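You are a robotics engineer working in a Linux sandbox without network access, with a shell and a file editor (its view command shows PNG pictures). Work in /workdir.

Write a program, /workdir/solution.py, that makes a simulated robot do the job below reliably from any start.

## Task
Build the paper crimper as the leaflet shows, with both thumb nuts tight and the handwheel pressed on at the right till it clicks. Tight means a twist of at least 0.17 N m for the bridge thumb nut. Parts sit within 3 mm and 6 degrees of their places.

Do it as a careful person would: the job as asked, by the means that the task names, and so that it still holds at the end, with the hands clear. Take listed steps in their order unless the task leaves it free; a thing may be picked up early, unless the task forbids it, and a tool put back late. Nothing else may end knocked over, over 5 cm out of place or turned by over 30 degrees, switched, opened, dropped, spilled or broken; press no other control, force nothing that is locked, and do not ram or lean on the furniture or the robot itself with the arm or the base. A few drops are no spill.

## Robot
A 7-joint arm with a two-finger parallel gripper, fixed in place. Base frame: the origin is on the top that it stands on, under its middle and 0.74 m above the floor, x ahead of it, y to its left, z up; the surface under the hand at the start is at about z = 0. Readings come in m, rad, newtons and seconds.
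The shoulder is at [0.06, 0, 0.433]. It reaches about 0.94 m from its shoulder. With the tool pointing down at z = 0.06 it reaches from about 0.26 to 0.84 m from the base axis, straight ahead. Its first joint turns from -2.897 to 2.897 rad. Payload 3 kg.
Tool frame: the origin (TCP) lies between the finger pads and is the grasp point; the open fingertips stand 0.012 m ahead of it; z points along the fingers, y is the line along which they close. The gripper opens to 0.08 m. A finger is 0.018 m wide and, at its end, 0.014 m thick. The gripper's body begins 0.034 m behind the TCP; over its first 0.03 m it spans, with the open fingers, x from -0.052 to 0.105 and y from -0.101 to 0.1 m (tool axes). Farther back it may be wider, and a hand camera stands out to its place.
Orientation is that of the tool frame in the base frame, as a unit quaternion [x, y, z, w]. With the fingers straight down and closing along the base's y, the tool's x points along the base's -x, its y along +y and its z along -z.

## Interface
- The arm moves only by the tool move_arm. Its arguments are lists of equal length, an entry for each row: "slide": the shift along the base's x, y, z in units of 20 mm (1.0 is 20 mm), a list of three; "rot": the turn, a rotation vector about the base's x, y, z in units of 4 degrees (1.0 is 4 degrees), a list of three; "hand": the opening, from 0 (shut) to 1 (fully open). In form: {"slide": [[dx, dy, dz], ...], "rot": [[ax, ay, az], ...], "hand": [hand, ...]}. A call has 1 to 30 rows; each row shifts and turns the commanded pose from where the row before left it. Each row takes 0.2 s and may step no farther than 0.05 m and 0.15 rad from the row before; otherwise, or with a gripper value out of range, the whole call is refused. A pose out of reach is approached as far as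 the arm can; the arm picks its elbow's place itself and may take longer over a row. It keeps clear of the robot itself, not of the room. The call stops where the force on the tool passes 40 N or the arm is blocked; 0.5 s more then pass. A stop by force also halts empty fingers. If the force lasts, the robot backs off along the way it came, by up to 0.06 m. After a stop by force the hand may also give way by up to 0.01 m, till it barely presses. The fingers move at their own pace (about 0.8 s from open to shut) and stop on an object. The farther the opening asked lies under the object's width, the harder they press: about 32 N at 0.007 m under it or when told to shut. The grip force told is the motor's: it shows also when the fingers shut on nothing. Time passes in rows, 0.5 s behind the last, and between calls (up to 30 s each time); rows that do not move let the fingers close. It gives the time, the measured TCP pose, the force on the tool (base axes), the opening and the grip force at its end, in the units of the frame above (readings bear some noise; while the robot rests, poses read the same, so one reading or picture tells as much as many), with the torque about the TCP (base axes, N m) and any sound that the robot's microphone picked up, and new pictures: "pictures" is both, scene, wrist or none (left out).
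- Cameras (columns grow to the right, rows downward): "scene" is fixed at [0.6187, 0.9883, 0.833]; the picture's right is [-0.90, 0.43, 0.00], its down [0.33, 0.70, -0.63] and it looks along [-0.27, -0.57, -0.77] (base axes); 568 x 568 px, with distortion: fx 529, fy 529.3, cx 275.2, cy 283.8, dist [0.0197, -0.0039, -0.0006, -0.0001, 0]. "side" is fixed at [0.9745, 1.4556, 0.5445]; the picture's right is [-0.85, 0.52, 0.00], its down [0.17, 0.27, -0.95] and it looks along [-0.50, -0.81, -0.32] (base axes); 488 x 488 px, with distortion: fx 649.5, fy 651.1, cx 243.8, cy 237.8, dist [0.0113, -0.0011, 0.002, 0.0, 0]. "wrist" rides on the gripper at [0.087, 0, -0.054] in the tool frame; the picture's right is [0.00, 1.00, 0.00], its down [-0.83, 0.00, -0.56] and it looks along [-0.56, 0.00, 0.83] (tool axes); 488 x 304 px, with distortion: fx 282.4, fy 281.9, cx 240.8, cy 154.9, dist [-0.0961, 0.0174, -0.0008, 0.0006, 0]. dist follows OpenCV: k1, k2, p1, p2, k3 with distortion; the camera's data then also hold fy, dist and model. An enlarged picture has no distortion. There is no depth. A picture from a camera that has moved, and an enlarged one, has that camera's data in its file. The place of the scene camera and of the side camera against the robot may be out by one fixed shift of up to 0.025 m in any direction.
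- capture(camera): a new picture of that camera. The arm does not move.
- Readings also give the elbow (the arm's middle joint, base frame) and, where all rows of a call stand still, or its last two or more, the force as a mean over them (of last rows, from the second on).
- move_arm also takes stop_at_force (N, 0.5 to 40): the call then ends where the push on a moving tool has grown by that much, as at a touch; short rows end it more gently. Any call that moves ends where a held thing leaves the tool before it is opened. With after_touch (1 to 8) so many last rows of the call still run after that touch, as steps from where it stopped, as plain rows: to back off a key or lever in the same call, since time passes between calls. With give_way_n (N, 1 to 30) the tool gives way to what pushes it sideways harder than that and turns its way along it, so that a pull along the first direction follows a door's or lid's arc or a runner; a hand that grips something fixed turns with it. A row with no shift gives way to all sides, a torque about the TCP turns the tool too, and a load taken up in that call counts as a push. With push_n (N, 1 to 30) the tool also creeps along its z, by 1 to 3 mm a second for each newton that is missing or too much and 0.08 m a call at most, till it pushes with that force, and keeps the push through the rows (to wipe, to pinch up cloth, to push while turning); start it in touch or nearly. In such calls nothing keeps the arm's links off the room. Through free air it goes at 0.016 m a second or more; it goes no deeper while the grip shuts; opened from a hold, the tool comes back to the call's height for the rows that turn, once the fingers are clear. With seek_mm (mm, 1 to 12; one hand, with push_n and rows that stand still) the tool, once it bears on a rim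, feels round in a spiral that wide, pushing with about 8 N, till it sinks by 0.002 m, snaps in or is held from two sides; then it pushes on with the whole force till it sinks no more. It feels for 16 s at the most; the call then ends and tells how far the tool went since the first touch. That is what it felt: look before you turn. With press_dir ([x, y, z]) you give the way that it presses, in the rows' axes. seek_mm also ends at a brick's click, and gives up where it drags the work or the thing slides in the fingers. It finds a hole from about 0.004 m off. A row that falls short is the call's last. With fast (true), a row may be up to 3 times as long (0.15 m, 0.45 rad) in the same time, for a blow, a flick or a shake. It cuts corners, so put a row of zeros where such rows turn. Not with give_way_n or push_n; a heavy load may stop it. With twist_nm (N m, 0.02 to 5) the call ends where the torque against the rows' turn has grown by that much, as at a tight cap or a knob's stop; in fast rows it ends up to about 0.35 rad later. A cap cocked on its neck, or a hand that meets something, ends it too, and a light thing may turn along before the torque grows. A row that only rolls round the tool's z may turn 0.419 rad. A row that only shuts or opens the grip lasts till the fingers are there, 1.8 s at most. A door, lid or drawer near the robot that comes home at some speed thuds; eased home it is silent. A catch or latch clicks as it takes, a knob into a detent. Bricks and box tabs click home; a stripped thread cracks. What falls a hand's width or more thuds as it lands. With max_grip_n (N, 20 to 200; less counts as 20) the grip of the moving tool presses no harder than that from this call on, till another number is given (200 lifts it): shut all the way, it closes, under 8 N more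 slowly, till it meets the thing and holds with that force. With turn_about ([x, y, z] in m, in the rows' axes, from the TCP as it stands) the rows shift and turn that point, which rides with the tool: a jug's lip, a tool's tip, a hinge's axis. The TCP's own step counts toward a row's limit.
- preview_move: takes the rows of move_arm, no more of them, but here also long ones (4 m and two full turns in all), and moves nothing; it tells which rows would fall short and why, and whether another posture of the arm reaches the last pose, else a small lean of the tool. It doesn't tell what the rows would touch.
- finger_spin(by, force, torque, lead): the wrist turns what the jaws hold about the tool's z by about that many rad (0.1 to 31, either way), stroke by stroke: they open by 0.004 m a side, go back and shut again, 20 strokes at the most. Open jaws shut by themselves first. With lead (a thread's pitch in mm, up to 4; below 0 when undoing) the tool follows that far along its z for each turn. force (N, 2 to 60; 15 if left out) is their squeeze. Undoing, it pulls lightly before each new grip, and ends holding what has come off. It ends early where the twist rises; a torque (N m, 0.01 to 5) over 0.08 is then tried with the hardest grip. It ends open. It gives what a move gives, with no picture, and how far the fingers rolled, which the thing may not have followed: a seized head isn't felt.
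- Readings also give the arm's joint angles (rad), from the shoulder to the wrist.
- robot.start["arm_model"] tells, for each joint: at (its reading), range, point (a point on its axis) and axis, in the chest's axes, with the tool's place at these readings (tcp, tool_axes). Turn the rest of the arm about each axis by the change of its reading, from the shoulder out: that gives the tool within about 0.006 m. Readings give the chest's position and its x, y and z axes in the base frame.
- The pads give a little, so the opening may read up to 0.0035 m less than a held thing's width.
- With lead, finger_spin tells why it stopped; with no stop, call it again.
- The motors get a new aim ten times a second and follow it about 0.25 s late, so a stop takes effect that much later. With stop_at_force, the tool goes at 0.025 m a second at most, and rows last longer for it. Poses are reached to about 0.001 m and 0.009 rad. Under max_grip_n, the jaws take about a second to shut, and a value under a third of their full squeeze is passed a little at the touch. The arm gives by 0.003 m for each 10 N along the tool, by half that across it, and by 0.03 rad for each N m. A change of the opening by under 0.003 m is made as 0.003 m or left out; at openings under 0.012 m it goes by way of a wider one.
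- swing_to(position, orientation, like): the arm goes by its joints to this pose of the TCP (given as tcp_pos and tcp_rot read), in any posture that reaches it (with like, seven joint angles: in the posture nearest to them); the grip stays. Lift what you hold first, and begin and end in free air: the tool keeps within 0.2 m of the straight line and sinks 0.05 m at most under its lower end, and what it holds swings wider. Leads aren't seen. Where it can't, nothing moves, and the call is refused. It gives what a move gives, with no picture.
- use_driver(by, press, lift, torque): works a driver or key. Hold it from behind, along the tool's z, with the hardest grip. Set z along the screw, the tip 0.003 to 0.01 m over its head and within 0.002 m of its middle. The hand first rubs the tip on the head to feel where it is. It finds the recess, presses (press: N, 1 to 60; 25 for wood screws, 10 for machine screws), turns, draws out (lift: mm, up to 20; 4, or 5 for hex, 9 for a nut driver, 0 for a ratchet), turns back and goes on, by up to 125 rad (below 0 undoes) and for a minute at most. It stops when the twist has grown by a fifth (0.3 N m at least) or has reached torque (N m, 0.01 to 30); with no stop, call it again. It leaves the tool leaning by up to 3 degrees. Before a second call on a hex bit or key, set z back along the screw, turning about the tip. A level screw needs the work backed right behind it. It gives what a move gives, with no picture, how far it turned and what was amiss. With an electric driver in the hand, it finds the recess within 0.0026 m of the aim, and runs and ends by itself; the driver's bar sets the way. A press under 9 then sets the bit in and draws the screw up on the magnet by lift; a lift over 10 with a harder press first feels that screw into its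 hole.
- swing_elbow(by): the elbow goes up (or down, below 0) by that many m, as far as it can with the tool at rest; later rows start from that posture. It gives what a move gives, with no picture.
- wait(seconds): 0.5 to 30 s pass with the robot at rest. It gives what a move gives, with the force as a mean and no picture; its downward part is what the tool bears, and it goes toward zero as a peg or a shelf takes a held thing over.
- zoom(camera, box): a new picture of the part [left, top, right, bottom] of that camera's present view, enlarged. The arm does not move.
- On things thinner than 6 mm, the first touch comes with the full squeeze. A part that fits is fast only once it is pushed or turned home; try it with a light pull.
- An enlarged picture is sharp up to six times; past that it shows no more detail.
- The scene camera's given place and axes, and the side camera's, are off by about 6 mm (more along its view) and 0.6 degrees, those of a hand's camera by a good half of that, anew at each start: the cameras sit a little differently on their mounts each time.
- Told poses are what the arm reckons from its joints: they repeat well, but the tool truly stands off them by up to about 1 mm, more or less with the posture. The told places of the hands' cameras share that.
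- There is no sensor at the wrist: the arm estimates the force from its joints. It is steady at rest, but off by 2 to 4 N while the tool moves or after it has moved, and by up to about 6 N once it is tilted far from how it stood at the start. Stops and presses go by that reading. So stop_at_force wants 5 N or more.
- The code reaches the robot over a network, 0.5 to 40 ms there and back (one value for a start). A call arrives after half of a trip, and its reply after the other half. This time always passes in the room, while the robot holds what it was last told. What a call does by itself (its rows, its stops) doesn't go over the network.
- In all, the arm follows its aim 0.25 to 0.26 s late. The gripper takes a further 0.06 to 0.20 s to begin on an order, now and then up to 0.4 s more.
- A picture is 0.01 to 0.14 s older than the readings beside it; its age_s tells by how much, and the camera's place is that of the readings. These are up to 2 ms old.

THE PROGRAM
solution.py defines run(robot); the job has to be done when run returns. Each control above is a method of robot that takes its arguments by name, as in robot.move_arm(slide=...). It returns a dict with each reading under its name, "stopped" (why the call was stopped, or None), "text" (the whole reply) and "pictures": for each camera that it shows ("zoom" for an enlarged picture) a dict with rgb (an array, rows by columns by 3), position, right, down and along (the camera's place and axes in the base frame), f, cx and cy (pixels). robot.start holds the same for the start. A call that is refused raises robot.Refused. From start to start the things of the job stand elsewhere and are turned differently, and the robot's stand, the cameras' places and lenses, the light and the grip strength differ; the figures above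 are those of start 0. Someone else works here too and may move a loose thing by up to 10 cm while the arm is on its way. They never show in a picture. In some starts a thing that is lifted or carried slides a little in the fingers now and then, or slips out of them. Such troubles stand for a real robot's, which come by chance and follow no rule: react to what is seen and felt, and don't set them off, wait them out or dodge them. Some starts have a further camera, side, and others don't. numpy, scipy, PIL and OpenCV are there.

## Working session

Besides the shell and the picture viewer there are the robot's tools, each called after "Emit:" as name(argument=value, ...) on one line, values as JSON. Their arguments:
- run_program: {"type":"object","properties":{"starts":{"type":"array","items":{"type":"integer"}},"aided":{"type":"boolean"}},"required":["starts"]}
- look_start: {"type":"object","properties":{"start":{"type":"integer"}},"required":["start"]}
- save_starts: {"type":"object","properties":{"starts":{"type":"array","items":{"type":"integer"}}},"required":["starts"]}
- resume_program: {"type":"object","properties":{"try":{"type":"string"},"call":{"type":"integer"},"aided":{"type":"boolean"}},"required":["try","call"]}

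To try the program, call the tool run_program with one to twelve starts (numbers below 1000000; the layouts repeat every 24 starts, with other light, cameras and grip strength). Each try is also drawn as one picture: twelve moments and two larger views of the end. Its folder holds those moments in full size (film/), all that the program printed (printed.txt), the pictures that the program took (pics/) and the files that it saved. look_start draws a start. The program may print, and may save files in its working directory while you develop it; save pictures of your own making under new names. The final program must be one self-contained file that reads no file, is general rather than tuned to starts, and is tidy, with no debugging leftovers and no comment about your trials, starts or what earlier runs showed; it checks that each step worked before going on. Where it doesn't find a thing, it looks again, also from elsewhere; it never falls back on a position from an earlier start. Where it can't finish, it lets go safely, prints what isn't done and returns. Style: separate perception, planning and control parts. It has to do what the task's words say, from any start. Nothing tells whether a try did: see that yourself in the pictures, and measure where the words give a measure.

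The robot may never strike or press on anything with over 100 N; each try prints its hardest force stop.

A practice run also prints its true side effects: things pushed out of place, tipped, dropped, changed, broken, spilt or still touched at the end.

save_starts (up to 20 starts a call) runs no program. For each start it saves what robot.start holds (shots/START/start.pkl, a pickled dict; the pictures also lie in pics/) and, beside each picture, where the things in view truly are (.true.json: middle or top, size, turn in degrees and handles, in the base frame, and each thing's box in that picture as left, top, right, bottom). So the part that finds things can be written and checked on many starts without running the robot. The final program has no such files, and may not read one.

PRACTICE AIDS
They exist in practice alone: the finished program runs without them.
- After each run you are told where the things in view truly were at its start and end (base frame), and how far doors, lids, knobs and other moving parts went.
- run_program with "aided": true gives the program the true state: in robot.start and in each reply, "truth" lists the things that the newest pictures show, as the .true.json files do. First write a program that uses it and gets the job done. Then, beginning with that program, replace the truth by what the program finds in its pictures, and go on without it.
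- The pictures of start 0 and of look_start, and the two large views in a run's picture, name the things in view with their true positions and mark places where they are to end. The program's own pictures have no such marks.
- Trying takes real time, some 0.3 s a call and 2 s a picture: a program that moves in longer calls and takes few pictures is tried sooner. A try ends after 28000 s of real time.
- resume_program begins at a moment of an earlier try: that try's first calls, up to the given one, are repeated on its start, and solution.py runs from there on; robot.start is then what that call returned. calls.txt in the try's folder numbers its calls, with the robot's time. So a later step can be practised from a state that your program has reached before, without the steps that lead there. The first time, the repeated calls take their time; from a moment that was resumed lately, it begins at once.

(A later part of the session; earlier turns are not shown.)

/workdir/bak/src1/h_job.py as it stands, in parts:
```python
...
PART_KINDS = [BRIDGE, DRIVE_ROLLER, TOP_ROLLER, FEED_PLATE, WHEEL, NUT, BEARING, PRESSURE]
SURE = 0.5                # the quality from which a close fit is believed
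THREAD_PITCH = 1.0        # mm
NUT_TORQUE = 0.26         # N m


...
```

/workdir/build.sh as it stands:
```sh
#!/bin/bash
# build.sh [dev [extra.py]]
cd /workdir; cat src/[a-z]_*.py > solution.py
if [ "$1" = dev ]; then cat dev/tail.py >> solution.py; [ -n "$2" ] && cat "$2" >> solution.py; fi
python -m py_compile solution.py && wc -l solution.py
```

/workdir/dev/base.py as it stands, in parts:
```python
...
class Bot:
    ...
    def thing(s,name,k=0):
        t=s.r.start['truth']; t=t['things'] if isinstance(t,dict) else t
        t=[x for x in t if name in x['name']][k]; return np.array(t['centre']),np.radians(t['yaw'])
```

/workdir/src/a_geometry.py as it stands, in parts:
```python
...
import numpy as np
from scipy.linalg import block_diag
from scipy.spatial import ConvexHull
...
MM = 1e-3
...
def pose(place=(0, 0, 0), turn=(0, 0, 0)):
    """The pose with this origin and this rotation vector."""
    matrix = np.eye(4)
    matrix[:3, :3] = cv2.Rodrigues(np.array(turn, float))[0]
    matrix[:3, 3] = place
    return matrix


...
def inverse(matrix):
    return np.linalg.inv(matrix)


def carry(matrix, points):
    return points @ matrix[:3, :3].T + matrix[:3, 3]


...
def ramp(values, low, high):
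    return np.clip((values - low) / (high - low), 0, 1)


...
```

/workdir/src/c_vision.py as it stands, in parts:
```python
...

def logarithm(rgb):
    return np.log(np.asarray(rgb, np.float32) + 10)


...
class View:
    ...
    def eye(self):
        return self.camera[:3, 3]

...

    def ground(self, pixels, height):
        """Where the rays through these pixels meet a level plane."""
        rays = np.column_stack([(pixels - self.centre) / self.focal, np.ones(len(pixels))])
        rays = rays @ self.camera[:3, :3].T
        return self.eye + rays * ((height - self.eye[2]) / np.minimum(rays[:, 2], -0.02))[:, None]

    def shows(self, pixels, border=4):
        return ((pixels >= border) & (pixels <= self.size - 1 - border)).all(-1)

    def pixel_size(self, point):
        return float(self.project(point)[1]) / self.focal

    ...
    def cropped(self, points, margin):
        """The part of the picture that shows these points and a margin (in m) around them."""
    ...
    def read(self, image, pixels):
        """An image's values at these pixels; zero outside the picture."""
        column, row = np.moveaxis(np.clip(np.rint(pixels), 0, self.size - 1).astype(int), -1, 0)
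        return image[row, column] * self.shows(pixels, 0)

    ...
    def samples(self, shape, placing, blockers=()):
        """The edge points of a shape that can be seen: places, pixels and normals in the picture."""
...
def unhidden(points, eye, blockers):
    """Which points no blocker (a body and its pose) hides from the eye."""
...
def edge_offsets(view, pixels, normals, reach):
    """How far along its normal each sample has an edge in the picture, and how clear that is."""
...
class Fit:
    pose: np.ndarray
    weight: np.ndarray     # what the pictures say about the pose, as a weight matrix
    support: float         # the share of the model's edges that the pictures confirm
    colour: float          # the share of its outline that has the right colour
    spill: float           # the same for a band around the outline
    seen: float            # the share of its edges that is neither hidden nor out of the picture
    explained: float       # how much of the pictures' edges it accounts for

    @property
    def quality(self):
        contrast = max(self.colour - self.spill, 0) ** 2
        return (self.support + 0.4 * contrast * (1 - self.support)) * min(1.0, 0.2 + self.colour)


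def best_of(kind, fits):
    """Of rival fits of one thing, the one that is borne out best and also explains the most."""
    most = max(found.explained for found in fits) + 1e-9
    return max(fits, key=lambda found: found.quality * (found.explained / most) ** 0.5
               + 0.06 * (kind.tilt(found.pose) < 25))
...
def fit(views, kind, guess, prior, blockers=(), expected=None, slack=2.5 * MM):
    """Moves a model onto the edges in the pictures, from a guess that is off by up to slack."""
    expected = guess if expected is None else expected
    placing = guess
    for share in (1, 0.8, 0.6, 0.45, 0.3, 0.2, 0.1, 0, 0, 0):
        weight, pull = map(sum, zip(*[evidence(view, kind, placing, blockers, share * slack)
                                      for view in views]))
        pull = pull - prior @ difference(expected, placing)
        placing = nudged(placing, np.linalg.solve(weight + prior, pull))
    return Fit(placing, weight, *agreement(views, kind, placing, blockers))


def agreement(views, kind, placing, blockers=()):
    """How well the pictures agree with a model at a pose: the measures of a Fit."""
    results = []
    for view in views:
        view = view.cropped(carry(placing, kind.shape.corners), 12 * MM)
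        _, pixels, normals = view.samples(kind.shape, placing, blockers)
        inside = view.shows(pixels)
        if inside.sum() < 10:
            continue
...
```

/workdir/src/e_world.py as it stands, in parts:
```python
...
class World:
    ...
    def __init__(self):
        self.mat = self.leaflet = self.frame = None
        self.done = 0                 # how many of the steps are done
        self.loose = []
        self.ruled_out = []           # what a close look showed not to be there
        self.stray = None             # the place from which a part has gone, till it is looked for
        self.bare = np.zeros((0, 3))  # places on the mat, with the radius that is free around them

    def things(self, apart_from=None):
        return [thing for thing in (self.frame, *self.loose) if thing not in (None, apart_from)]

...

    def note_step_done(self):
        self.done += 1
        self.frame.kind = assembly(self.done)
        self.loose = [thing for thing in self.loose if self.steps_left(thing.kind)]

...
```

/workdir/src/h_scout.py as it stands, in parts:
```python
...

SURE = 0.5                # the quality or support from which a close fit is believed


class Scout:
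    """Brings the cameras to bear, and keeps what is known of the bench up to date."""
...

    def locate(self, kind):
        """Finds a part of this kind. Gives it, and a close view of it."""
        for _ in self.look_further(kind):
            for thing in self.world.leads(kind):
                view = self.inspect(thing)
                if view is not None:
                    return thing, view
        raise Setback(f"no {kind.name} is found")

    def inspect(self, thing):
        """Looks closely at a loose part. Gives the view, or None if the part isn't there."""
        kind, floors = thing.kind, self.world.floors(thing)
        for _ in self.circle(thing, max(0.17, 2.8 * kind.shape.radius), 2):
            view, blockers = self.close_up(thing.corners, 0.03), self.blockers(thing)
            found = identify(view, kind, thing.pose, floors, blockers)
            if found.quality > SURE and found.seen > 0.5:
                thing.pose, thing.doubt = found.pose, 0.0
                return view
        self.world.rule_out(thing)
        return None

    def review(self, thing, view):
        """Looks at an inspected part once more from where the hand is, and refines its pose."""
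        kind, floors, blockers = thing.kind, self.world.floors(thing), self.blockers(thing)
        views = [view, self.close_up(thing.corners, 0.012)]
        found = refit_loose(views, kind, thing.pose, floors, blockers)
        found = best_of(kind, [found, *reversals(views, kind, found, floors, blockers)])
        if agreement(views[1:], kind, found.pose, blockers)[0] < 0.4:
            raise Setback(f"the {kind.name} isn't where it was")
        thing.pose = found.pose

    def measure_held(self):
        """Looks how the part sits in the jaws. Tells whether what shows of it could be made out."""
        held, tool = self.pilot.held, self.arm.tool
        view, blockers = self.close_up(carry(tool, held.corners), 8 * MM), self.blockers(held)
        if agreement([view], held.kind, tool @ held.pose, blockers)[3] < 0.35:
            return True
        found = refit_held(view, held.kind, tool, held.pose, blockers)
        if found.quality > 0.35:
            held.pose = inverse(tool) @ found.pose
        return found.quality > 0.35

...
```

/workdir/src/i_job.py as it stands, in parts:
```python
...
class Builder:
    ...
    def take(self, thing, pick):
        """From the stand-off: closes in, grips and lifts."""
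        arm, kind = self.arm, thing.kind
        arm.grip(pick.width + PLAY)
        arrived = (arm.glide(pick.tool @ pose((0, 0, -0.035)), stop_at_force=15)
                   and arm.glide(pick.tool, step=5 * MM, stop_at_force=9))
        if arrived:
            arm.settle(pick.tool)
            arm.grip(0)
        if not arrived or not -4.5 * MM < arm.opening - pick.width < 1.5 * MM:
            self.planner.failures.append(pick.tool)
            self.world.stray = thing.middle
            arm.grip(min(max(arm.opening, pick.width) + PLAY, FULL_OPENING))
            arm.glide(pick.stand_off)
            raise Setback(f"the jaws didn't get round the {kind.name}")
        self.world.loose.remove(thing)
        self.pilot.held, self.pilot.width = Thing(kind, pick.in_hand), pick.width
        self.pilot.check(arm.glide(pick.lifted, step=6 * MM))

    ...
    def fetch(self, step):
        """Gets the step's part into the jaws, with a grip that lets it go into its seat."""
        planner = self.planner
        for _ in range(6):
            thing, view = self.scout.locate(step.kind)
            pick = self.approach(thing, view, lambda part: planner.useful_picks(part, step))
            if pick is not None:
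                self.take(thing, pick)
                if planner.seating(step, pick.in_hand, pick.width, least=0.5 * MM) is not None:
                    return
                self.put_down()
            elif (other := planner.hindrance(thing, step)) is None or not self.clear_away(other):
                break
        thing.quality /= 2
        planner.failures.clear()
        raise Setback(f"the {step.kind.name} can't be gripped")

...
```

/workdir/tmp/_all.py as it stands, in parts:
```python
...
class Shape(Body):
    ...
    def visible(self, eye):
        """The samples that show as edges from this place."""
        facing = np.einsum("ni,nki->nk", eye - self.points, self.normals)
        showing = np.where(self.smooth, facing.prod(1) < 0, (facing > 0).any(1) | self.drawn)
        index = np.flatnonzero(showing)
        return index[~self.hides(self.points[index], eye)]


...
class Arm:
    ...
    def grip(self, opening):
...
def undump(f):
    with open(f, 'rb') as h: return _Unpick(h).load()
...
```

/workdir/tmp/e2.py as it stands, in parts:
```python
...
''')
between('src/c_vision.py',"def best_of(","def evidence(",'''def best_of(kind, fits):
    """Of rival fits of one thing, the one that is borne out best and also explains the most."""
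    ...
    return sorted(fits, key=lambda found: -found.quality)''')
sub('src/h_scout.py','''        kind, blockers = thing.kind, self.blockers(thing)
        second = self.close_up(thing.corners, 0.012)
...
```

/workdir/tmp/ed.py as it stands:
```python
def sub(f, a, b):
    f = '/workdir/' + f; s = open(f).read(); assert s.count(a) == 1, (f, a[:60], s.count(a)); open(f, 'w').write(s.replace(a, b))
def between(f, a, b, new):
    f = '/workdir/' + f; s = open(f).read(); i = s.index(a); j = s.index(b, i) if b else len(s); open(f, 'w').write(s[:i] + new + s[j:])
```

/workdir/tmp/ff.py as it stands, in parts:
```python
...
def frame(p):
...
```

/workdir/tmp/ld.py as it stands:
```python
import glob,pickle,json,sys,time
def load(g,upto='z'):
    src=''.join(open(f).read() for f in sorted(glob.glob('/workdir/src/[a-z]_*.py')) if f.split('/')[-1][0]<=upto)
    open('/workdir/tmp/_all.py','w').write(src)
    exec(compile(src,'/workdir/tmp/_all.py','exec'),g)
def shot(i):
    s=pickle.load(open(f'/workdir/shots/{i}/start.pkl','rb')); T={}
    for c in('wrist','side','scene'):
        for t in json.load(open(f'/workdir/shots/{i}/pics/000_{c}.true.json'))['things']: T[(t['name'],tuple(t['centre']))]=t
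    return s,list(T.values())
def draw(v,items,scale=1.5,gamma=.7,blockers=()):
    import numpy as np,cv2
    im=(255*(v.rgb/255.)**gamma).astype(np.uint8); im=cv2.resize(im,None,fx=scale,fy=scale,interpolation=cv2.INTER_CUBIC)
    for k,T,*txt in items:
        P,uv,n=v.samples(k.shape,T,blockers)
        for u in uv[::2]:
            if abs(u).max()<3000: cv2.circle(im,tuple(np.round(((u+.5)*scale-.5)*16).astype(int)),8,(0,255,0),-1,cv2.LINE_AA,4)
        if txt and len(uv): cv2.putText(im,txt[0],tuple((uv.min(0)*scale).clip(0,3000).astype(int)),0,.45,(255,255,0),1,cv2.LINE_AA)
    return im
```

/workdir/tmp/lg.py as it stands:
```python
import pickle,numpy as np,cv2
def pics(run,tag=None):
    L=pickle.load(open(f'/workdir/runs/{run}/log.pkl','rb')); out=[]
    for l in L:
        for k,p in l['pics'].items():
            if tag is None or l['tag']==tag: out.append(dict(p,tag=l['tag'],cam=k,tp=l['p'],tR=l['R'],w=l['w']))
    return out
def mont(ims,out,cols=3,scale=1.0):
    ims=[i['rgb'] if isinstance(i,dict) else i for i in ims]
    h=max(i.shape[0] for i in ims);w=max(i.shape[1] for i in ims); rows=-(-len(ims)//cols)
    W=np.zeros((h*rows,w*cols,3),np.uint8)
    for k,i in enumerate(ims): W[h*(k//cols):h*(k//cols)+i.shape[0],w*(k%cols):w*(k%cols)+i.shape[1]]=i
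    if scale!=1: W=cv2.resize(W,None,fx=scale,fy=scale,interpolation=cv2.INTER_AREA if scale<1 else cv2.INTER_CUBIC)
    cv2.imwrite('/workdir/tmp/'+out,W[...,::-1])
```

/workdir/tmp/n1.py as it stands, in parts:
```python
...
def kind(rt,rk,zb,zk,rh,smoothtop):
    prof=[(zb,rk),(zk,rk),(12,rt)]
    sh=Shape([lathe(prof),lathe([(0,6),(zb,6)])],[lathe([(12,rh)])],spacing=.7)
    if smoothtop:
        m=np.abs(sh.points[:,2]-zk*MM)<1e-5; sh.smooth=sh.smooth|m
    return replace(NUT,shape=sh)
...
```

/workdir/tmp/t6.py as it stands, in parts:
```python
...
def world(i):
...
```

```bash
cd /workdir && ./build.sh && cat tmp/dirs.py tmp/dv.py tmp/t6.py tmp/up.py tmp/ed.py; cat dt; ls runs/030_start9 runs/030_start9/pics | head -40
```

```text
2494 solution.py
from dv import *
import scipy.linalg as sl
def both(views,kind,T,B):
    R=[]
    for view in views:
        view = view.cropped(carry(T, kind.shape.corners), 12 * MM)
        _, px, n = view.samples(kind.shape, T, B); ins=view.shows(px)
        if ins.sum()<10: continue
        pixel = view.pixel_size(carry(T, kind.shape.middle)); near = max(0.8, 0.3 * MM / pixel)
        o,c = edge_offsets(view, px[ins], n[ins], int(near) + 2); s=np.sqrt(c) * ramp(np.abs(o), 1.5 * near, 0.75 * near); n=n[ins]
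        R.append((s.mean(), sl.eigvalsh((n.T*s)@n, n.T@n+1e-6*np.eye(2))[0]))
    return np.mean(R,0) if R else np.zeros(2)
from collections import defaultdict
D=defaultdict(list)
for d in sorted(glob.glob('../runs/032_*')):
    for a,T,tr in undump(d+'/ids.pkl'):
        k=a[1]; m=carry(T,k.shape.middle); ts=[t for t in tr if k.name.split()[-1] in t['name'].split()[-1] and k.name.split()[-2:][0] in t['name']]
        ok=bool(ts) and min(np.linalg.norm(m-t['centre']) for t in ts)<0.006
        f=Fit(T,None,*agreement([a[0]],k,T,a[4]))
        if f.quality>0.35: D[(k.name,ok)].append((*both([a[0]],k,T,a[4]),f.quality,f.colour-f.spill))
for d in sorted(glob.glob('../runs/031_*'))[:4]:
    for name,views,k,T,B,a in undump(d+'/fits.pkl'):
        if name!='refit_loose':
            f=Fit(T,None,*agreement(views,k,T,B))
            if f.seen>.2: D[(name+' '+k.name,True)].append((*both(views,k,T,B),f.quality,f.colour-f.spill))
for k in sorted(D):
    v=np.array(D[k]); print(k,len(v),'mean',np.round(np.percentile(v[:,0],[0,50,100]),2),'worst',np.round(np.percentile(v[:,1],[0,50,100]),2),'ratio',np.round(np.percentile(v[:,1]/v[:,0],[0,50,100]),2))
import os; os.environ['OMP_NUM_THREADS']='1'; os.environ['OPENBLAS_NUM_THREADS']='1'
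import glob,sys
from ld import draw,shot
from lg import mont
_src=''.join(open(f).read() for f in sorted(glob.glob('/workdir/src/[a-z]_*.py')))+open('/workdir/dev/tail.py').read()
open('/workdir/tmp/_all.py','w').write(_src); exec(compile(_src,'/workdir/tmp/_all.py','exec'))
def rd(r):
    if isinstance(r,tuple): return f"/workdir/runs/{r[0]:03d}_start{r[1]}"
    return sorted(glob.glob(f'/workdir/runs/{int(r):03d}_*' if str(r).isdigit() else f'/workdir/runs/*{r}'))[-1]
def state(r,n=None):
    fs=sorted(glob.glob(rd(r)+'/state_*.pkl'),key=lambda f:int(f.split('_')[-1][:-4]))
    return undump(fs[-1] if n is None else rd(r)+f'/state_{n}.pkl')
def fits(r): return undump(rd(r)+'/fits.pkl')
def show(r,idx,cols=3,scale=1.0,gamma=.7):
    F=fits(r); ims=[]
    for i in idx:
        name,views,kind,T,B,a=F[i]; im=draw(views[-1],[(kind,T)],scale,gamma,B); cv2.putText(im,f'{i} {name[6:]}',(3,15),0,.5,(255,255,0)); ims.append(im)
    mont(ims,'a.png',cols)
if __name__=='__main__': show(sys.argv[1],list(map(int,sys.argv[2:])))
from ld import *; load(globals())
exec(open('mos.py').read())
KN={k.name:k for k in NM.values()}
def world(i):
    d=pickle.load(open(f'w{i}.pkl','rb')); s,T=shot(i); W=World(); W.mat=d['mat'];W.leaflet=d['leaflet'];W.frame=Thing(FRAME,d['F']);W.bare=d['bare']
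    for n,p,q in d['loose']:
        t=Thing(KN[n],p,q); tt=[x for x in T for key,kk in NM.items() if key in x['name'] and kk is t.kind]
        if tt:
            x=min(tt,key=lambda x:np.linalg.norm(t.middle-x['centre'])); t.pose=shifted(p,np.array(x['centre'])-t.middle)
            if not x['tilt'] or t.kind.spindle is not None:
                yaw=heading(p[:3,0]); t.pose=turned(UP,yaw); t.pose=shifted(t.pose,np.array(x['centre'])-t.middle)
        W.loose.append(t)
    return s,W
def desc(T): return f"p{np.degrees(np.arcsin(T[2,0])):.0f} r{np.degrees(np.arcsin(T[2,1])):.0f}"
if __name__=='__main__':
  for i in map(int,sys.argv[1:]):
    s,W=world(i); P=Planner(s,W); o=str(i)
    for st in STEPS:
        t0=time.time(); th=W.leads(st.kind)[0]
        pk=next(P.direct_picks(th,st),None); tag=''
        if pk is None: pk=next(P.staging_picks(th),None); tag='STAGE '
        r=np.linalg.norm(P.kinematics.outward(th.middle))
        o+=f' | {st.kind.name.split()[-2 if st.kind in(BEARING,PRESSURE,DRIVE_ROLLER,TOP_ROLLER) else -1][:4]} r{r:.2f} {tag}'+('NONE' if pk is None else f'{desc(pk.tool)} w{pk.width*1e3:.0f} {np.round(carry(pk.in_hand,np.array(st.kind.waist)*MM)[::2]*1e3).astype(int)} c{pk.cost:.1f}')+f' t{time.time()-t0:.0f}'
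        W.loose.remove(th); W.note_step_done()
    print(o,flush=True)
from t6 import *
np.set_printoptions(precision=2,suppress=True,linewidth=170)
def upto(i,n):
    s,W=world(i); P=Planner(s,W)
    for st in STEPS[:n]: W.loose.remove(W.leads(st.kind)[0]); W.note_step_done()
    return s,W,P
if __name__=='__main__':
  for i,n in ((7,10),(9,9)):
    s,W,P=upto(i,n); st=STEPS[n]; th=W.leads(st.kind)[0]; W.loose.remove(th); g=grips_of(st.kind); K=P.kinematics
    print('frame',W.frame.middle,heading(W.frame.pose[:3,0]),'part',th.middle)
    seats,c=P.seat_costs(st,g,0.6*MM); print('finite',np.isfinite(c).sum())
    ob=W.obstacles(); done=set()
    for k in np.argsort(c,axis=None)[:3000]:
        r,col=np.unravel_index(k,c.shape)
        if not np.isfinite(c[r,col]): break
        way=np.array([W.frame.pose@x@g.tools[col] for x in st.stations(seats[r])]); key=tuple(np.round(way[-1][:3,:3].ravel(),1))
        if key in done: continue
        done.add(key); q,sn=K.solve(way)
        print(round(c[r,col],1),desc(way[-1]),'q',q[-1],'strain',sn,'room',P.elbow_room(q,ob),'gap',hand_boxes(g.widths[col]).gap(way,ob,.01)*1e3)
        if len(done)>5: break
def sub(f, a, b):
    f = '/workdir/' + f; s = open(f).read(); assert s.count(a) == 1, (f, a[:60], s.count(a)); open(f, 'w').write(s.replace(a, b))
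def between(f, a, b, new):
    f = '/workdir/' + f; s = open(f).read(); i = s.index(a); j = s.index(b, i) if b else len(s); open(f, 'w').write(s[:i] + new + s[j:])
#!/bin/bash
# dt RUN START [width]
cut -c1-${3:-170} $(ls -d /workdir/runs/$(printf %03d $1)_start${2:-*} | tail -1)/dev.txt | grep -v "^     "
runs/030_start9:
calls.txt
dev.txt
film
film.png
fits.pkl
log.pkl
pics
printed.txt
solution.py
sw.pkl

runs/030_start9/pics:
000_scene.json
000_scene.png
000_side.json
000_side.png
000_wrist.json
000_wrist.png
001_zoom.json
001_zoom.png
002_side.json
002_side.png
004_wrist.json
004_wrist.png
027_wrist.json
027_wrist.png
028_scene.json
028_scene.png
```

Emit:
look_start(start=9)

```text
time_s: 0.0
tcp_pos: [0.2109, -0.3434, 0.3337]
tcp_rot: [0.0, 1.0, 0.0, 0.0]
ft_force: [0.0, 0.0, 0.0]
ft_torque: [0.0, 0.0, 0.0]
gripper_width: 0.08
grasp_force: 0.0
joint angles: [-1.131, -0.38, -0.028, 2.745, -0.014, 0.777, -1.147]
elbow: [0.0411, 0.0358, 0.7572]
chest position: [-0.0, 0.0001, 0.433]
chest axes: [[1.0, 0.0, 0.0], [0.0, 1.0, 0.0], [0.0, 0.0, 1.0]]
pictures: runs/033_start9/pics/000_scene.png, runs/033_start9/pics/000_wrist.png, runs/033_start9/pics/000_side.png
```

View /workdir/runs/033_start9/pics/000_scene.png

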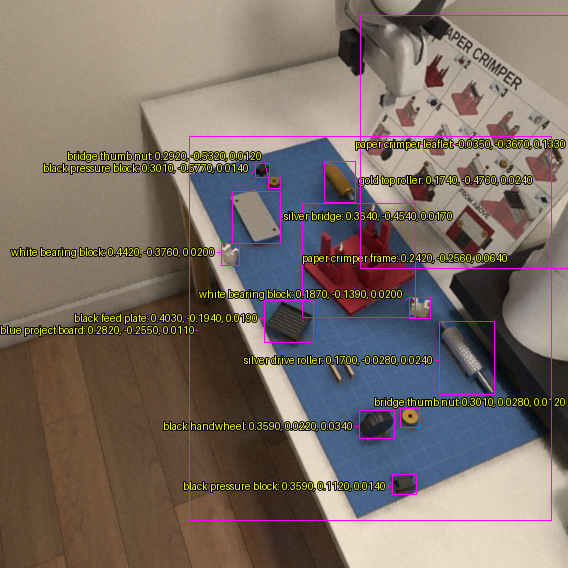

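View /workdir/runs/033_start9/pics/000_side.png

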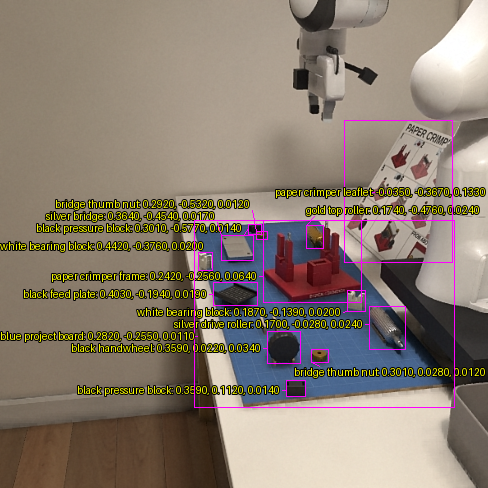

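```bash
cd /workdir && ./dt 30 9 200 | head -70; cat shots/9/pics/000_scene.true.json 2>/dev/null | head -60; ls shots
```

```text
range [[-2.86234, 2.86234], [-1.72788, 1.72788], [-2.86234, 2.86234], [0.10472, 3.03687], [-2.86234, 2.86234], [-0.57596, 3.12414], [-3.64774, 2.07694]]
s [inf]
x 0.29 True
q [ 2.855 -0.354 -2.852  2.714  2.395 -0.134 -2.416] [ 0.2907 -0.0507  0.1218]
  #7 preview_move {} z0 fNone wNone  None would fall short: row 1 (row 1: joint 1, 3 at its end (1 is at the shoulder); short by 0.012 m and 0.017 rad; another posture of the arm reaches the last pose
x 0.28 False
  #8 move_arm {'stop_at_force': 10} z0.1217 f[0.0, -0.6, 0.2] w0.08  None out of reach, approached as far as the arm can: row 1 (row 1: joint 1, 3 at its end (1 is at the shoulder); short by 0.012 m a
q [ 2.852 -0.354 -2.848  2.714  2.395 -0.136 -2.414] [ 0.2906 -0.0507  0.1217]
  #9 preview_move {} z0 fNone wNone  None would fall short: row 1 (row 1: joint 1, 3 at its end (1 is at the shoulder); short by 0.012 m and 0.017 rad; another posture of the arm reaches the last pose
x 0.27 False
  #10 move_arm {'stop_at_force': 10} z0.1225 f[1.1, -0.2, -0.5] w0.08  None out of reach, approached as far as the arm can: row 2 (row 2: joint 1, 3 at its end (1 is at the shoulder); short by 0.012 m
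q [ 2.85  -0.335 -2.852  2.747  2.388 -0.113 -2.412] [ 0.2811 -0.0509  0.1225]
  #11 preview_move {} z0 fNone wNone  None would fall short: row 1 (row 1: joint 1, 3 at its end (1 is at the shoulder); short by 0.018 m and 0.017 rad; another posture of the arm reaches the last pos
x 0.26 False
  #12 move_arm {'stop_at_force': 10} z0.1235 f[2.1, -0.6, 0.4] w0.08  None out of reach, approached as far as the arm can: row 1 (row 1: joint 1, 3 at its end (1 is at the shoulder); short by 0.007 m 
q [ 2.852 -0.328 -2.855  2.758  2.388 -0.108 -2.41 ] [ 0.2778 -0.0513  0.1235]
  #13 preview_move {} z0 fNone wNone  None would fall short: row 1 (row 1: joint 1, 3 at its end (1 is at the shoulder); short by 0.024 m and 0.017 rad; no clear posture reaches the last pose from her
x 0.25 False
  #14 move_arm {'stop_at_force': 10} z0.1235 f[1.3, -0.2, 0.0] w0.08  None out of reach, approached as far as the arm can: row 1 (row 1: joint 1, 3 at its end (1 is at the shoulder); short by 0.005 m 
q [ 2.876 -0.321 -2.878  2.772  2.389 -0.096 -2.409] [ 0.2735 -0.051   0.1235]
  #15 preview_move {} z0 fNone wNone  None would fall short: row 1 (row 1: joint 1, 3 at its end (1 is at the shoulder); short by 0.029 m and 0.017 rad; no clear posture reaches the last pose from her
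x 0.24 False
  #16 move_arm {'stop_at_force': 10} z0.1244 f[1.5, -0.7, -0.2] w0.08  None out of reach, approached as far as the arm can: row 1 (row 1: joint 1, 3 at its end (1 is at the shoulder); short by 0.006 m
q [ 2.878 -0.311 -2.878  2.787  2.384 -0.089 -2.402] [ 0.2685 -0.0511  0.1244]
  #17 preview_move {} z0 fNone wNone  None would fall short: row 2 (row 2: the arm would meet the robot's body; short by 0.044 m and 0.0 rad; no clear posture reaches the last pose from here; it does 
p 20 0.2 [-0.34  0.   -0.94] would fall short: row 2 (row 2: the arm would meet the robot's body; short by 0.044 m and 0.0 rad; no clear posture reaches the last pose from here; it does with the tool 
  #18 preview_move {} z0 fNone wNone  None would fall short: row 2 (row 2: the arm would meet the robot's body; short by 0.074 m and 0.0 rad; no clear posture reaches the last pose from here)
p 20 0.17 [-0.34  0.   -0.94] would fall short: row 2 (row 2: the arm would meet the robot's body; short by 0.074 m and 0.0 rad; no clear posture reaches the last pose from here) [[ 0.29  0.89 -0.52  
  #19 preview_move {} z0 fNone wNone  None would fall short: row 2 (row 2: the arm would meet the robot's body; short by 0.094 m and 0.0 rad; no clear posture reaches the last pose from here)
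p 20 0.15 [-0.34  0.   -0.94] would fall short: row 2 (row 2: the arm would meet the robot's body; short by 0.094 m and 0.0 rad; no clear posture reaches the last pose from here) [[ 0.33  0.96 -0.55  
  #20 preview_move {} z0 fNone wNone  None would fall short: row 1, 2 (row 1: joint 3, 6 at its end (1 is at the shoulder); short by 0.013 m and 0.157 rad; no clear posture reaches the last pose from 
p 35 0.2 [-0.57  0.   -0.82] would fall short: row 1, 2 (row 1: joint 3, 6 at its end (1 is at the shoulder); short by 0.013 m and 0.157 rad; no clear posture reaches the last pose from here; it does 
  #21 preview_move {} z0 fNone wNone  None would fall short: row 1, 2 (row 1: joint 3, 6 at its end (1 is at the shoulder); short by 0.013 m and 0.157 rad; no clear posture reaches the last pose from 
p 35 0.17 [-0.57  0.   -0.82] would fall short: row 1, 2 (row 1: joint 3, 6 at its end (1 is at the shoulder); short by 0.013 m and 0.157 rad; no clear posture reaches the last pose from here; it does
  #22 preview_move {} z0 fNone wNone  None would fall short: row 1, 2 (row 1: joint 3, 6 at its end (1 is at the shoulder); short by 0.013 m and 0.157 rad; no clear posture reaches the last pose from 
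p 35 0.15 [-0.57  0.   -0.82] would fall short: row 1, 2 (row 1: joint 3, 6 at its end (1 is at the shoulder); short by 0.013 m and 0.157 rad; no clear posture reaches the last pose from here; it does
  #23 preview_move {} z0 fNone wNone  None would fall short: row 1, 2 (row 1: joint 3, 6 at its end (1 is at the shoulder); short by 0.025 m and 0.419 rad; another posture of the arm reaches the last 
p 50 0.2 [-0.77  0.   -0.64] would fall short: row 1, 2 (row 1: joint 3, 6 at its end (1 is at the shoulder); short by 0.025 m and 0.419 rad; another posture of the arm reaches the last pose) [[-0.02 
  #24 preview_move {} z0 fNone wNone  None would fall short: row 1, 2 (row 1: joint 3, 6 at its end (1 is at the shoulder); short by 0.025 m and 0.419 rad; no clear posture reaches the last pose from 
p 50 0.17 [-0.77  0.   -0.64] would fall short: row 1, 2 (row 1: joint 3, 6 at its end (1 is at the shoulder); short by 0.025 m and 0.419 rad; no clear posture reaches the last pose from here; it does
  #25 preview_move {} z0 fNone wNone  None would fall short: row 1, 2 (row 1: joint 3, 6 at its end (1 is at the shoulder); short by 0.025 m and 0.419 rad; no clear posture reaches the last pose from 
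p 50 0.15 [-0.77  0.   -0.64] would fall short: row 1, 2 (row 1: joint 3, 6 at its end (1 is at the shoulder); short by 0.025 m and 0.419 rad; no clear posture reaches the last pose from here; it does
calls 27 sim 14.8 cpu 1 wall 12
{"time_s": 0.0, "things": [{"name": "paper crimper frame", "centre": [0.242, -0.256, 0.064], "size": [0.15, 0.135, 0.116], "yaw": -167.0, "tilt": 0, "foot_top_z": [0.006, 0.122], "box": [302, 203, 415, 317]}, {"name": "silver drive roller", "centre": [0.17, -0.028, 0.024], "size": [0.028, 0.028, 0.14], "yaw": -11.0, "tilt": 90, "foot_top_z": [0.01, 0.038], "box": [439, 321, 494, 394]}, {"name": "gold top roller", "centre": [0.174, -0.476, 0.024], "size": [0.028, 0.028, 0.124], "yaw": 1.0, "tilt": 90, "foot_top_z": [0.01, 0.038], "box": [324, 161, 355, 202]}, {"name": "white bearing block", "centre": [0.442, -0.376, 0.02], "size": [0.016, 0.028, 0.028], "yaw": -149.0, "tilt": 0, "foot_top_z": [0.006, 0.034], "box": [221, 243, 239, 265]}, {"name": "black pressure block", "centre": [0.301, -0.577, 0.014], "size": [0.016, 0.028, 0.016], "yaw": 119.0, "tilt": 0, "foot_top_z": [0.006, 0.022], "box": [255, 163, 269, 177]}, {"name": "white bearing block", "centre": [0.187, -0.139, 0.02], "size": [0.016, 0.028, 0.028], "yaw": -128.0, "tilt": 0, "foot_top_z": [0.006, 0.034], "box": [409, 297, 430, 318]}, {"name": "black pressure block", "centre": [0.359, 0.112, 0.014], "size": [0.016, 0.028, 0.016], "yaw": 81.0, "tilt": 0, "foot_top_z": [0.006, 0.022], "box": [392, 474, 416, 494]}, {"name": "silver bridge", "centre": [0.364, -0.454, 0.017], "size": [0.132, 0.054, 0.007], "yaw": 91.0, "tilt": 0, "foot_top_z": [0.013, 0.02], "box": [232, 191, 280, 243]}, {"name": "black feed plate", "centre": [0.403, -0.194, 0.019], "size": [0.056, 0.06, 0.025], "yaw": 37.0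, "tilt": 0, "foot_top_z": [0.006, 0.031], "box": [264, 300, 313, 342]}, {"name": "bridge thumb nut", "centre": [0.292, -0.532, 0.012], "size": [0.025, 0.025, 0.012], "yaw": -155.0, "tilt": 0, "foot_top_z": [0.006, 0.018], "box": [268, 177, 280, 188]}, {"name": "bridge thumb nut", "centre": [0.301, 0.028, 0.012], "size": [0.025, 0.025, 0.012], "yaw": -140.0, "tilt": 0, "foot_top_z": [0.006, 0.018], "box": [400, 408, 419, 427]}, {"name": "black handwheel", "centre": [0.359, 0.022, 0.034], "size": [0.05, 0.05, 0.024], "yaw": -91.0, "tilt": 90, "foot_top_z": [0.009, 0.059], "box": [359, 410, 394, 438]}, {"name": "paper crimper leaflet", "centre": [-0.035, -0.367, 0.133], "size": [0.42, 0.193, 0.265], "yaw": 94.0, "tilt": 0, "foot_top_z": [0.0, 0.265], "box": [360, 15, 571, 268]}, {"name": "blue project board", "centre": [0.282, -0.255, 0.011], "size": [0.76, 0.32, 0.022], "yaw": 91.0, "tilt": 0, "foot_top_z": [0.0, 0.022], "box": [189, 136, 551, 520]}]}0
1
10
11
2
3
4
5
6
7
8
9
```

```bash
cd /workdir && mkdir -p bak/src5 && cp src/* bak/src5/ && cd tmp && cat > e1.py <<'EOF'
from ed import *
sub('src/a_geometry.py', 'from scipy.linalg import block_diag', 'from scipy.linalg import block_diag, eigvalsh')
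sub('src/c_vision.py', '''    colour: float          # the share of its outline that has the right colour
''', '''    weakest: float         # the same for the edges of the direction that is confirmed least
    colour: float          # the share of its outline that has the right colour
''')
sub('src/c_vision.py', '''               * min(1.0, 0.2 + self.colour)''' if False else '''* min(1.0, 0.2 + self.colour)
''', '''* min(1.0, 0.2 + self.colour)

    @property
    def convincing(self):
        """Whether it shows a whole thing, rather than a stripe or a corner of something else."""
        return self.quality > SURE and self.seen > 0.5 and self.weakest > 0.45 * self.support
''')
sub('src/c_vision.py', '''def logarithm(rgb):''', '''SURE = 0.5                # the quality from which a close fit is believed


def logarithm(rgb):''')
sub('src/h_scout.py', '''SURE = 0.5                # the quality or support from which a close fit is believed


''', '')
between('src/c_vision.py', 'def agreement(', None, '''def edge_agreement(view, pixels, normals, pixel):
    """Support, weakest and explained (see Fit) for a model's edge samples in one picture."""
    near = max(0.8, 0.3 * MM / pixel)
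    offsets, clarity = edge_offsets(view, pixels, normals, int(near) + 2)
    support = np.sqrt(clarity) * ramp(np.abs(offsets), 1.5 * near, 0.75 * near)
    weakest = eigvalsh(normals.T * support @ normals, normals.T @ normals + 1e-6 * np.eye(2))[0]
    edges = pixels + offsets[:, None] * normals
    cells = np.unique(np.floor(edges * pixel / (2 * MM)), axis=0, return_inverse=True)[1].ravel()
    explained = np.zeros(len(cells))
    np.maximum.at(explained, cells, support)
    return support.mean(), weakest, explained.sum()


def colour_agreement(view, kind, placing, blockers, pixel):
    """Colour and spill (see Fit) for a model in one picture."""
    outline = view.outline(kind.shape, placing)
    band = np.ones((2 * int(1 + MM / pixel) + 1,) * 2, np.uint8)
    ring = cv2.dilate(outline, band, iterations=2) > cv2.dilate(outline, band)
    depth = pixel * view.focal - kind.shape.radius / 2
    for mask in (cv2.erode(outline, band), ring):
        area = np.argwhere(mask)[::5, ::-1]
        points = carry(view.camera, view.rays(area) * depth)
        area = area[unhidden(points, view.eye, blockers)]
        yield view.read(view.colours[kind.colour], area).sum() / max(len(area), 1)


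def judge(views, kind, placing, blockers=(), weight=None):
    """How well the pictures agree with a model at a pose."""
    results = []
    for view in views:
        view = view.cropped(carry(placing, kind.shape.corners), 12 * MM)
        _, pixels, normals = view.samples(kind.shape, placing, blockers)
        inside = view.shows(pixels)
        if inside.sum() >= 10:
            pixel = view.pixel_size(carry(placing, kind.shape.middle))
            *support, explained = edge_agreement(view, pixels[inside], normals[inside], pixel)
            colours = colour_agreement(view, kind, placing, blockers, pixel)
            total = len(kind.shape.visible(carry(inverse(placing), view.eye)))
            results.append((*support, *colours, inside.sum() / total, explained))
    if not results:
        return Fit(placing, weight, *np.zeros(6))
    *shares, seen, explained = np.transpose(results)
    return Fit(placing, weight, *np.average(shares, 1, seen), seen.max(), explained.sum())


''')
sub('src/c_vision.py', 'return Fit(placing, weight, *agreement(views, kind, placing, blockers))', 'return judge(views, kind, placing, blockers, weight)')
sub('src/c_vision.py', '''    def ground(self, pixels, height):
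        """Where the rays through these pixels meet a level plane."""
        rays = np.column_stack([(pixels - self.centre) / self.focal, np.ones(len(pixels))])
        rays = rays @ self.camera[:3, :3].T
''', '''    def rays(self, pixels):
        """The points at unit depth that these pixels show, in the camera's frame."""
        return np.column_stack([(pixels - self.centre) / self.focal, np.ones(len(pixels))])

    def ground(self, pixels, height):
        """Where the rays through these pixels meet a level plane."""
        rays = self.rays(pixels) @ self.camera[:3, :3].T
''')
sub('src/h_scout.py', 'if agreement(views[1:], kind, found.pose, blockers)[0] < 0.4:', 'if judge(views[1:], kind, found.pose, blockers).support < 0.4:')
sub('src/h_scout.py', 'if agreement([view], held.kind, tool @ held.pose, blockers)[3] < 0.35:', 'if judge([view], held.kind, tool @ held.pose, blockers).seen < 0.35:')
sub('src/h_scout.py', 'if found.quality > SURE and found.seen > 0.5:\n                thing.pose', 'if found.convincing:\n                thing.pose')
# shunned things
sub('src/e_world.py', '''        self.stray = None             #''', '''        self.shunned = []             # what the jaws didn't get: passed over till the search ends
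        self.stray = None             #''')
sub('src/e_world.py', '''        return [thing for thing in (self.frame, *self.loose) if thing not in (None, apart_from)]''',
'''        return [thing for thing in (self.frame, *self.loose, *self.shunned)
                if thing not in (None, apart_from)]''')
sub('src/e_world.py', '''    def note_step_done(self):
        self.done += 1
''', '''    def shun(self, thing):
        self.loose.remove(thing)
        self.shunned.append(thing)

    def readmit(self):
        self.loose, self.shunned = self.loose + self.shunned, []

    def note_step_done(self):
        self.readmit()
        self.done += 1
''')
sub('src/h_scout.py', '''                yield

    def locate''', '''                yield
        world.readmit()
        yield

    def locate''')
sub('src/i_job.py', '''        thing.quality /= 2
        planner.failures.clear()
''', '''        if thing in self.world.loose:
            self.world.shun(thing)
        planner.failures.clear()
''')
sub('src/i_job.py', '''            self.world.stray = thing.middle
            arm.grip(min(''', '''            self.world.stray = thing.middle
            if arm.opening < 3 * MM:
                self.world.shun(thing)
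            arm.grip(min(''')
EOF
python e1.py && cd .. && grep -n "agreement(" src/*.py dev/*.py && ./build.sh dev && cd tmp && cat > d2.py <<'EOF'
from dv import *
from collections import Counter
C=Counter()
for d in sorted(glob.glob('../runs/032_*')):
    for a,T,tr in undump(d+'/ids.pkl'):
        k=a[1]; m=carry(T,k.shape.middle); ts=[t for t in tr if k.name.split()[-1] in t['name'].split()[-1] and k.name.split()[-2:][0] in t['name']]
        ok=bool(ts) and min(np.linalg.norm(m-t['centre']) for t in ts)<0.006
        f=judge([a[0]],k,T,a[4]); old=f.quality>.5 and f.seen>.5
        C[(bool(ok),bool(old),bool(f.convincing))]+=1
        if not ok and f.convincing: print(d,k.name,m,f.quality,f.weakest/f.support,[t['centre'] for t in ts])
print(C)
EOF
python d2.py
```

```text
src/c_vision.py:262:def edge_agreement(view, pixels, normals, pixel):
src/c_vision.py:275:def colour_agreement(view, kind, placing, blockers, pixel):
src/c_vision.py:297:            *support, explained = edge_agreement(view, pixels[inside], normals[inside], pixel)
src/c_vision.py:298:            colours = colour_agreement(view, kind, placing, blockers, pixel)
2631 solution.py
../runs/032_start29 gold top roller [0.50755169 0.13957173 0.03590167] 0.508367661472233 0.5008347904080312 [[0.502, 0.138, 0.077]]
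../runs/032_start29 gold top roller [0.50773571 0.13943985 0.03589438] 0.5107527413651111 0.5833943825650673 [[0.502, 0.138, 0.077]]
../runs/032_start30 silver drive roller [0.51118237 0.20980572 0.01976327] 0.5819799605169929 0.6246168143248413 [[0.51, 0.218, 0.04]]
../runs/032_start30 silver drive roller [0.51082069 0.20519506 0.01977572] 0.5871104521621073 0.605995272568373 [[0.51, 0.218, 0.04]]
../runs/032_start30 silver drive roller [0.51308832 0.22126783 0.01976251] 0.5860784381628094 0.6721691301143026 [[0.51, 0.218, 0.04]]
../runs/032_start30 silver drive roller [0.51340418 0.20206288 0.01977463] 0.6052181687778287 0.4768670721577622 [[0.51, 0.218, 0.04]]
../runs/032_start30 silver drive roller [0.51302569 0.22136494 0.01974593] 0.5665131370382327 0.5789296387023661 [[0.51, 0.218, 0.04]]
../runs/032_start30 silver drive roller [0.51086773 0.22008728 0.02806593] 0.5731295403771737 0.768278347840674 [[0.51, 0.218, 0.04]]
Counter({(True, True, True): 121, (False, False, False): 92, (False, True, False): 10, (False, True, True): 8})
```

```bash
cd /workdir/tmp && cat > d3.py <<'EOF'
from dv import *
ims=[]
for d in ['../runs/032_start29','../runs/032_start30']:
    for i,(a,T,tr) in enumerate(undump(d+'/ids.pkl')):
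        k=a[1]; m=carry(T,k.shape.middle); ts=[t for t in tr if k.name.split()[-1] in t['name'].split()[-1] and k.name.split()[-2:][0] in t['name']]
        t=min(ts,key=lambda t:np.linalg.norm(m-t['centre'])) if ts else None
        if t and 0.006<np.linalg.norm(m-t['centre'])<0.07:
            f=judge([a[0]],k,T,a[4]); print(d,i,k.name,np.round(m*1e3),t['centre'],t['tilt'],t['yaw'],round(f.quality,2))
            if len(ims)<9 and i%2==0 or len(ims)<2: ims.append(draw(a[0],[(k,T)],1.0,.7,a[4]))
mont(ims,'a.png',3)
EOF
python d3.py
```

```text
../runs/032_start29 1 white bearing block [602. 101.  20.] [0.565, 0.052, 0.02] 0 108.0 0.03
../runs/032_start29 10 gold top roller [508. 146.  46.] [0.502, 0.138, 0.077] 107 -113.0 0.72
../runs/032_start29 11 gold top roller [519. 139.  36.] [0.502, 0.138, 0.077] 107 -113.0 0.68
../runs/032_start29 12 gold top roller [503. 149.  36.] [0.502, 0.138, 0.077] 107 -113.0 0.59
../runs/032_start29 13 gold top roller [516. 146.  35.] [0.502, 0.138, 0.077] 107 -113.0 0.69
../runs/032_start29 14 gold top roller [463. 126.  36.] [0.502, 0.138, 0.077] 107 -113.0 0.07
../runs/032_start29 15 gold top roller [462. 124.  48.] [0.502, 0.138, 0.077] 107 -113.0 0.16
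../runs/032_start29 18 gold top roller [505. 155.  20.] [0.502, 0.138, 0.077] 107 -113.0 0.71
../runs/032_start29 19 gold top roller [519. 147.  28.] [0.502, 0.138, 0.077] 107 -113.0 0.69
../runs/032_start29 20 gold top roller [465. 125.  36.] [0.502, 0.138, 0.077] 107 -113.0 0.1
../runs/032_start29 21 gold top roller [464. 123.  36.] [0.502, 0.138, 0.077] 107 -113.0 0.16
../runs/032_start29 24 gold top roller [508. 147.  36.] [0.502, 0.138, 0.077] 107 -113.0 0.68
../runs/032_start29 25 gold top roller [508. 140.  36.] [0.502, 0.138, 0.077] 107 -113.0 0.51
../runs/032_start29 28 gold top roller [512. 145.  43.] [0.502, 0.138, 0.077] 107 -113.0 0.72
../runs/032_start29 29 gold top roller [508. 139.  36.] [0.502, 0.138, 0.077] 107 -113.0 0.51
../runs/032_start29 32 gold top roller [510. 154.  20.] [0.502, 0.138, 0.077] 107 -113.0 0.61
../runs/032_start29 33 gold top roller [513. 144.  46.] [0.502, 0.138, 0.077] 107 -113.0 0.48
../runs/032_start29 34 gold top roller [515. 149.  20.] [0.502, 0.138, 0.077] 107 -113.0 0.66
../runs/032_start29 35 gold top roller [501. 155.  20.] [0.502, 0.138, 0.077] 107 -113.0 0.62
../runs/032_start29 38 gold top roller [513. 149.  32.] [0.502, 0.138, 0.077] 107 -113.0 0.7
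../runs/032_start29 39 gold top roller [507. 151.  34.] [0.502, 0.138, 0.077] 107 -113.0 0.75
../runs/032_start29 42 gold top roller [510. 146.  44.] [0.502, 0.138, 0.077] 107 -113.0 0.74
../runs/032_start29 43 gold top roller [501. 154.  20.] [0.502, 0.138, 0.077] 107 -113.0 0.64
../runs/032_start29 46 gold top roller [509. 145.  46.] [0.502, 0.138, 0.077] 107 -113.0 0.7
../runs/032_start29 47 gold top roller [506. 150.  32.] [0.502, 0.138, 0.077] 107 -113.0 0.72
../runs/032_start29 50 gold top roller [509. 146.  45.] [0.502, 0.138, 0.077] 107 -113.0 0.66
../runs/032_start29 51 gold top roller [506. 151.  31.] [0.502, 0.138, 0.077] 107 -113.0 0.72
../runs/032_start29 52 gold top roller [469. 122.  36.] [0.502, 0.138, 0.077] 107 -113.0 0.13
../runs/032_start29 53 gold top roller [475. 113.  20.] [0.502, 0.138, 0.077] 107 -113.0 0.15
../runs/032_start30 32 silver drive roller [511. 210.  20.] [0.51, 0.218, 0.04] 116 -66.0 0.58
../runs/032_start30 35 silver drive roller [511. 205.  20.] [0.51, 0.218, 0.04] 116 -66.0 0.59
../runs/032_start30 38 silver drive roller [513. 221.  20.] [0.51, 0.218, 0.04] 116 -66.0 0.59
../runs/032_start30 44 silver drive roller [513. 202.  20.] [0.51, 0.218, 0.04] 116 -66.0 0.61
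../runs/032_start30 47 silver drive roller [513. 221.  20.] [0.51, 0.218, 0.04] 116 -66.0 0.57
../runs/032_start30 50 silver drive roller [511. 220.  28.] [0.51, 0.218, 0.04] 116 -66.0 0.57
```

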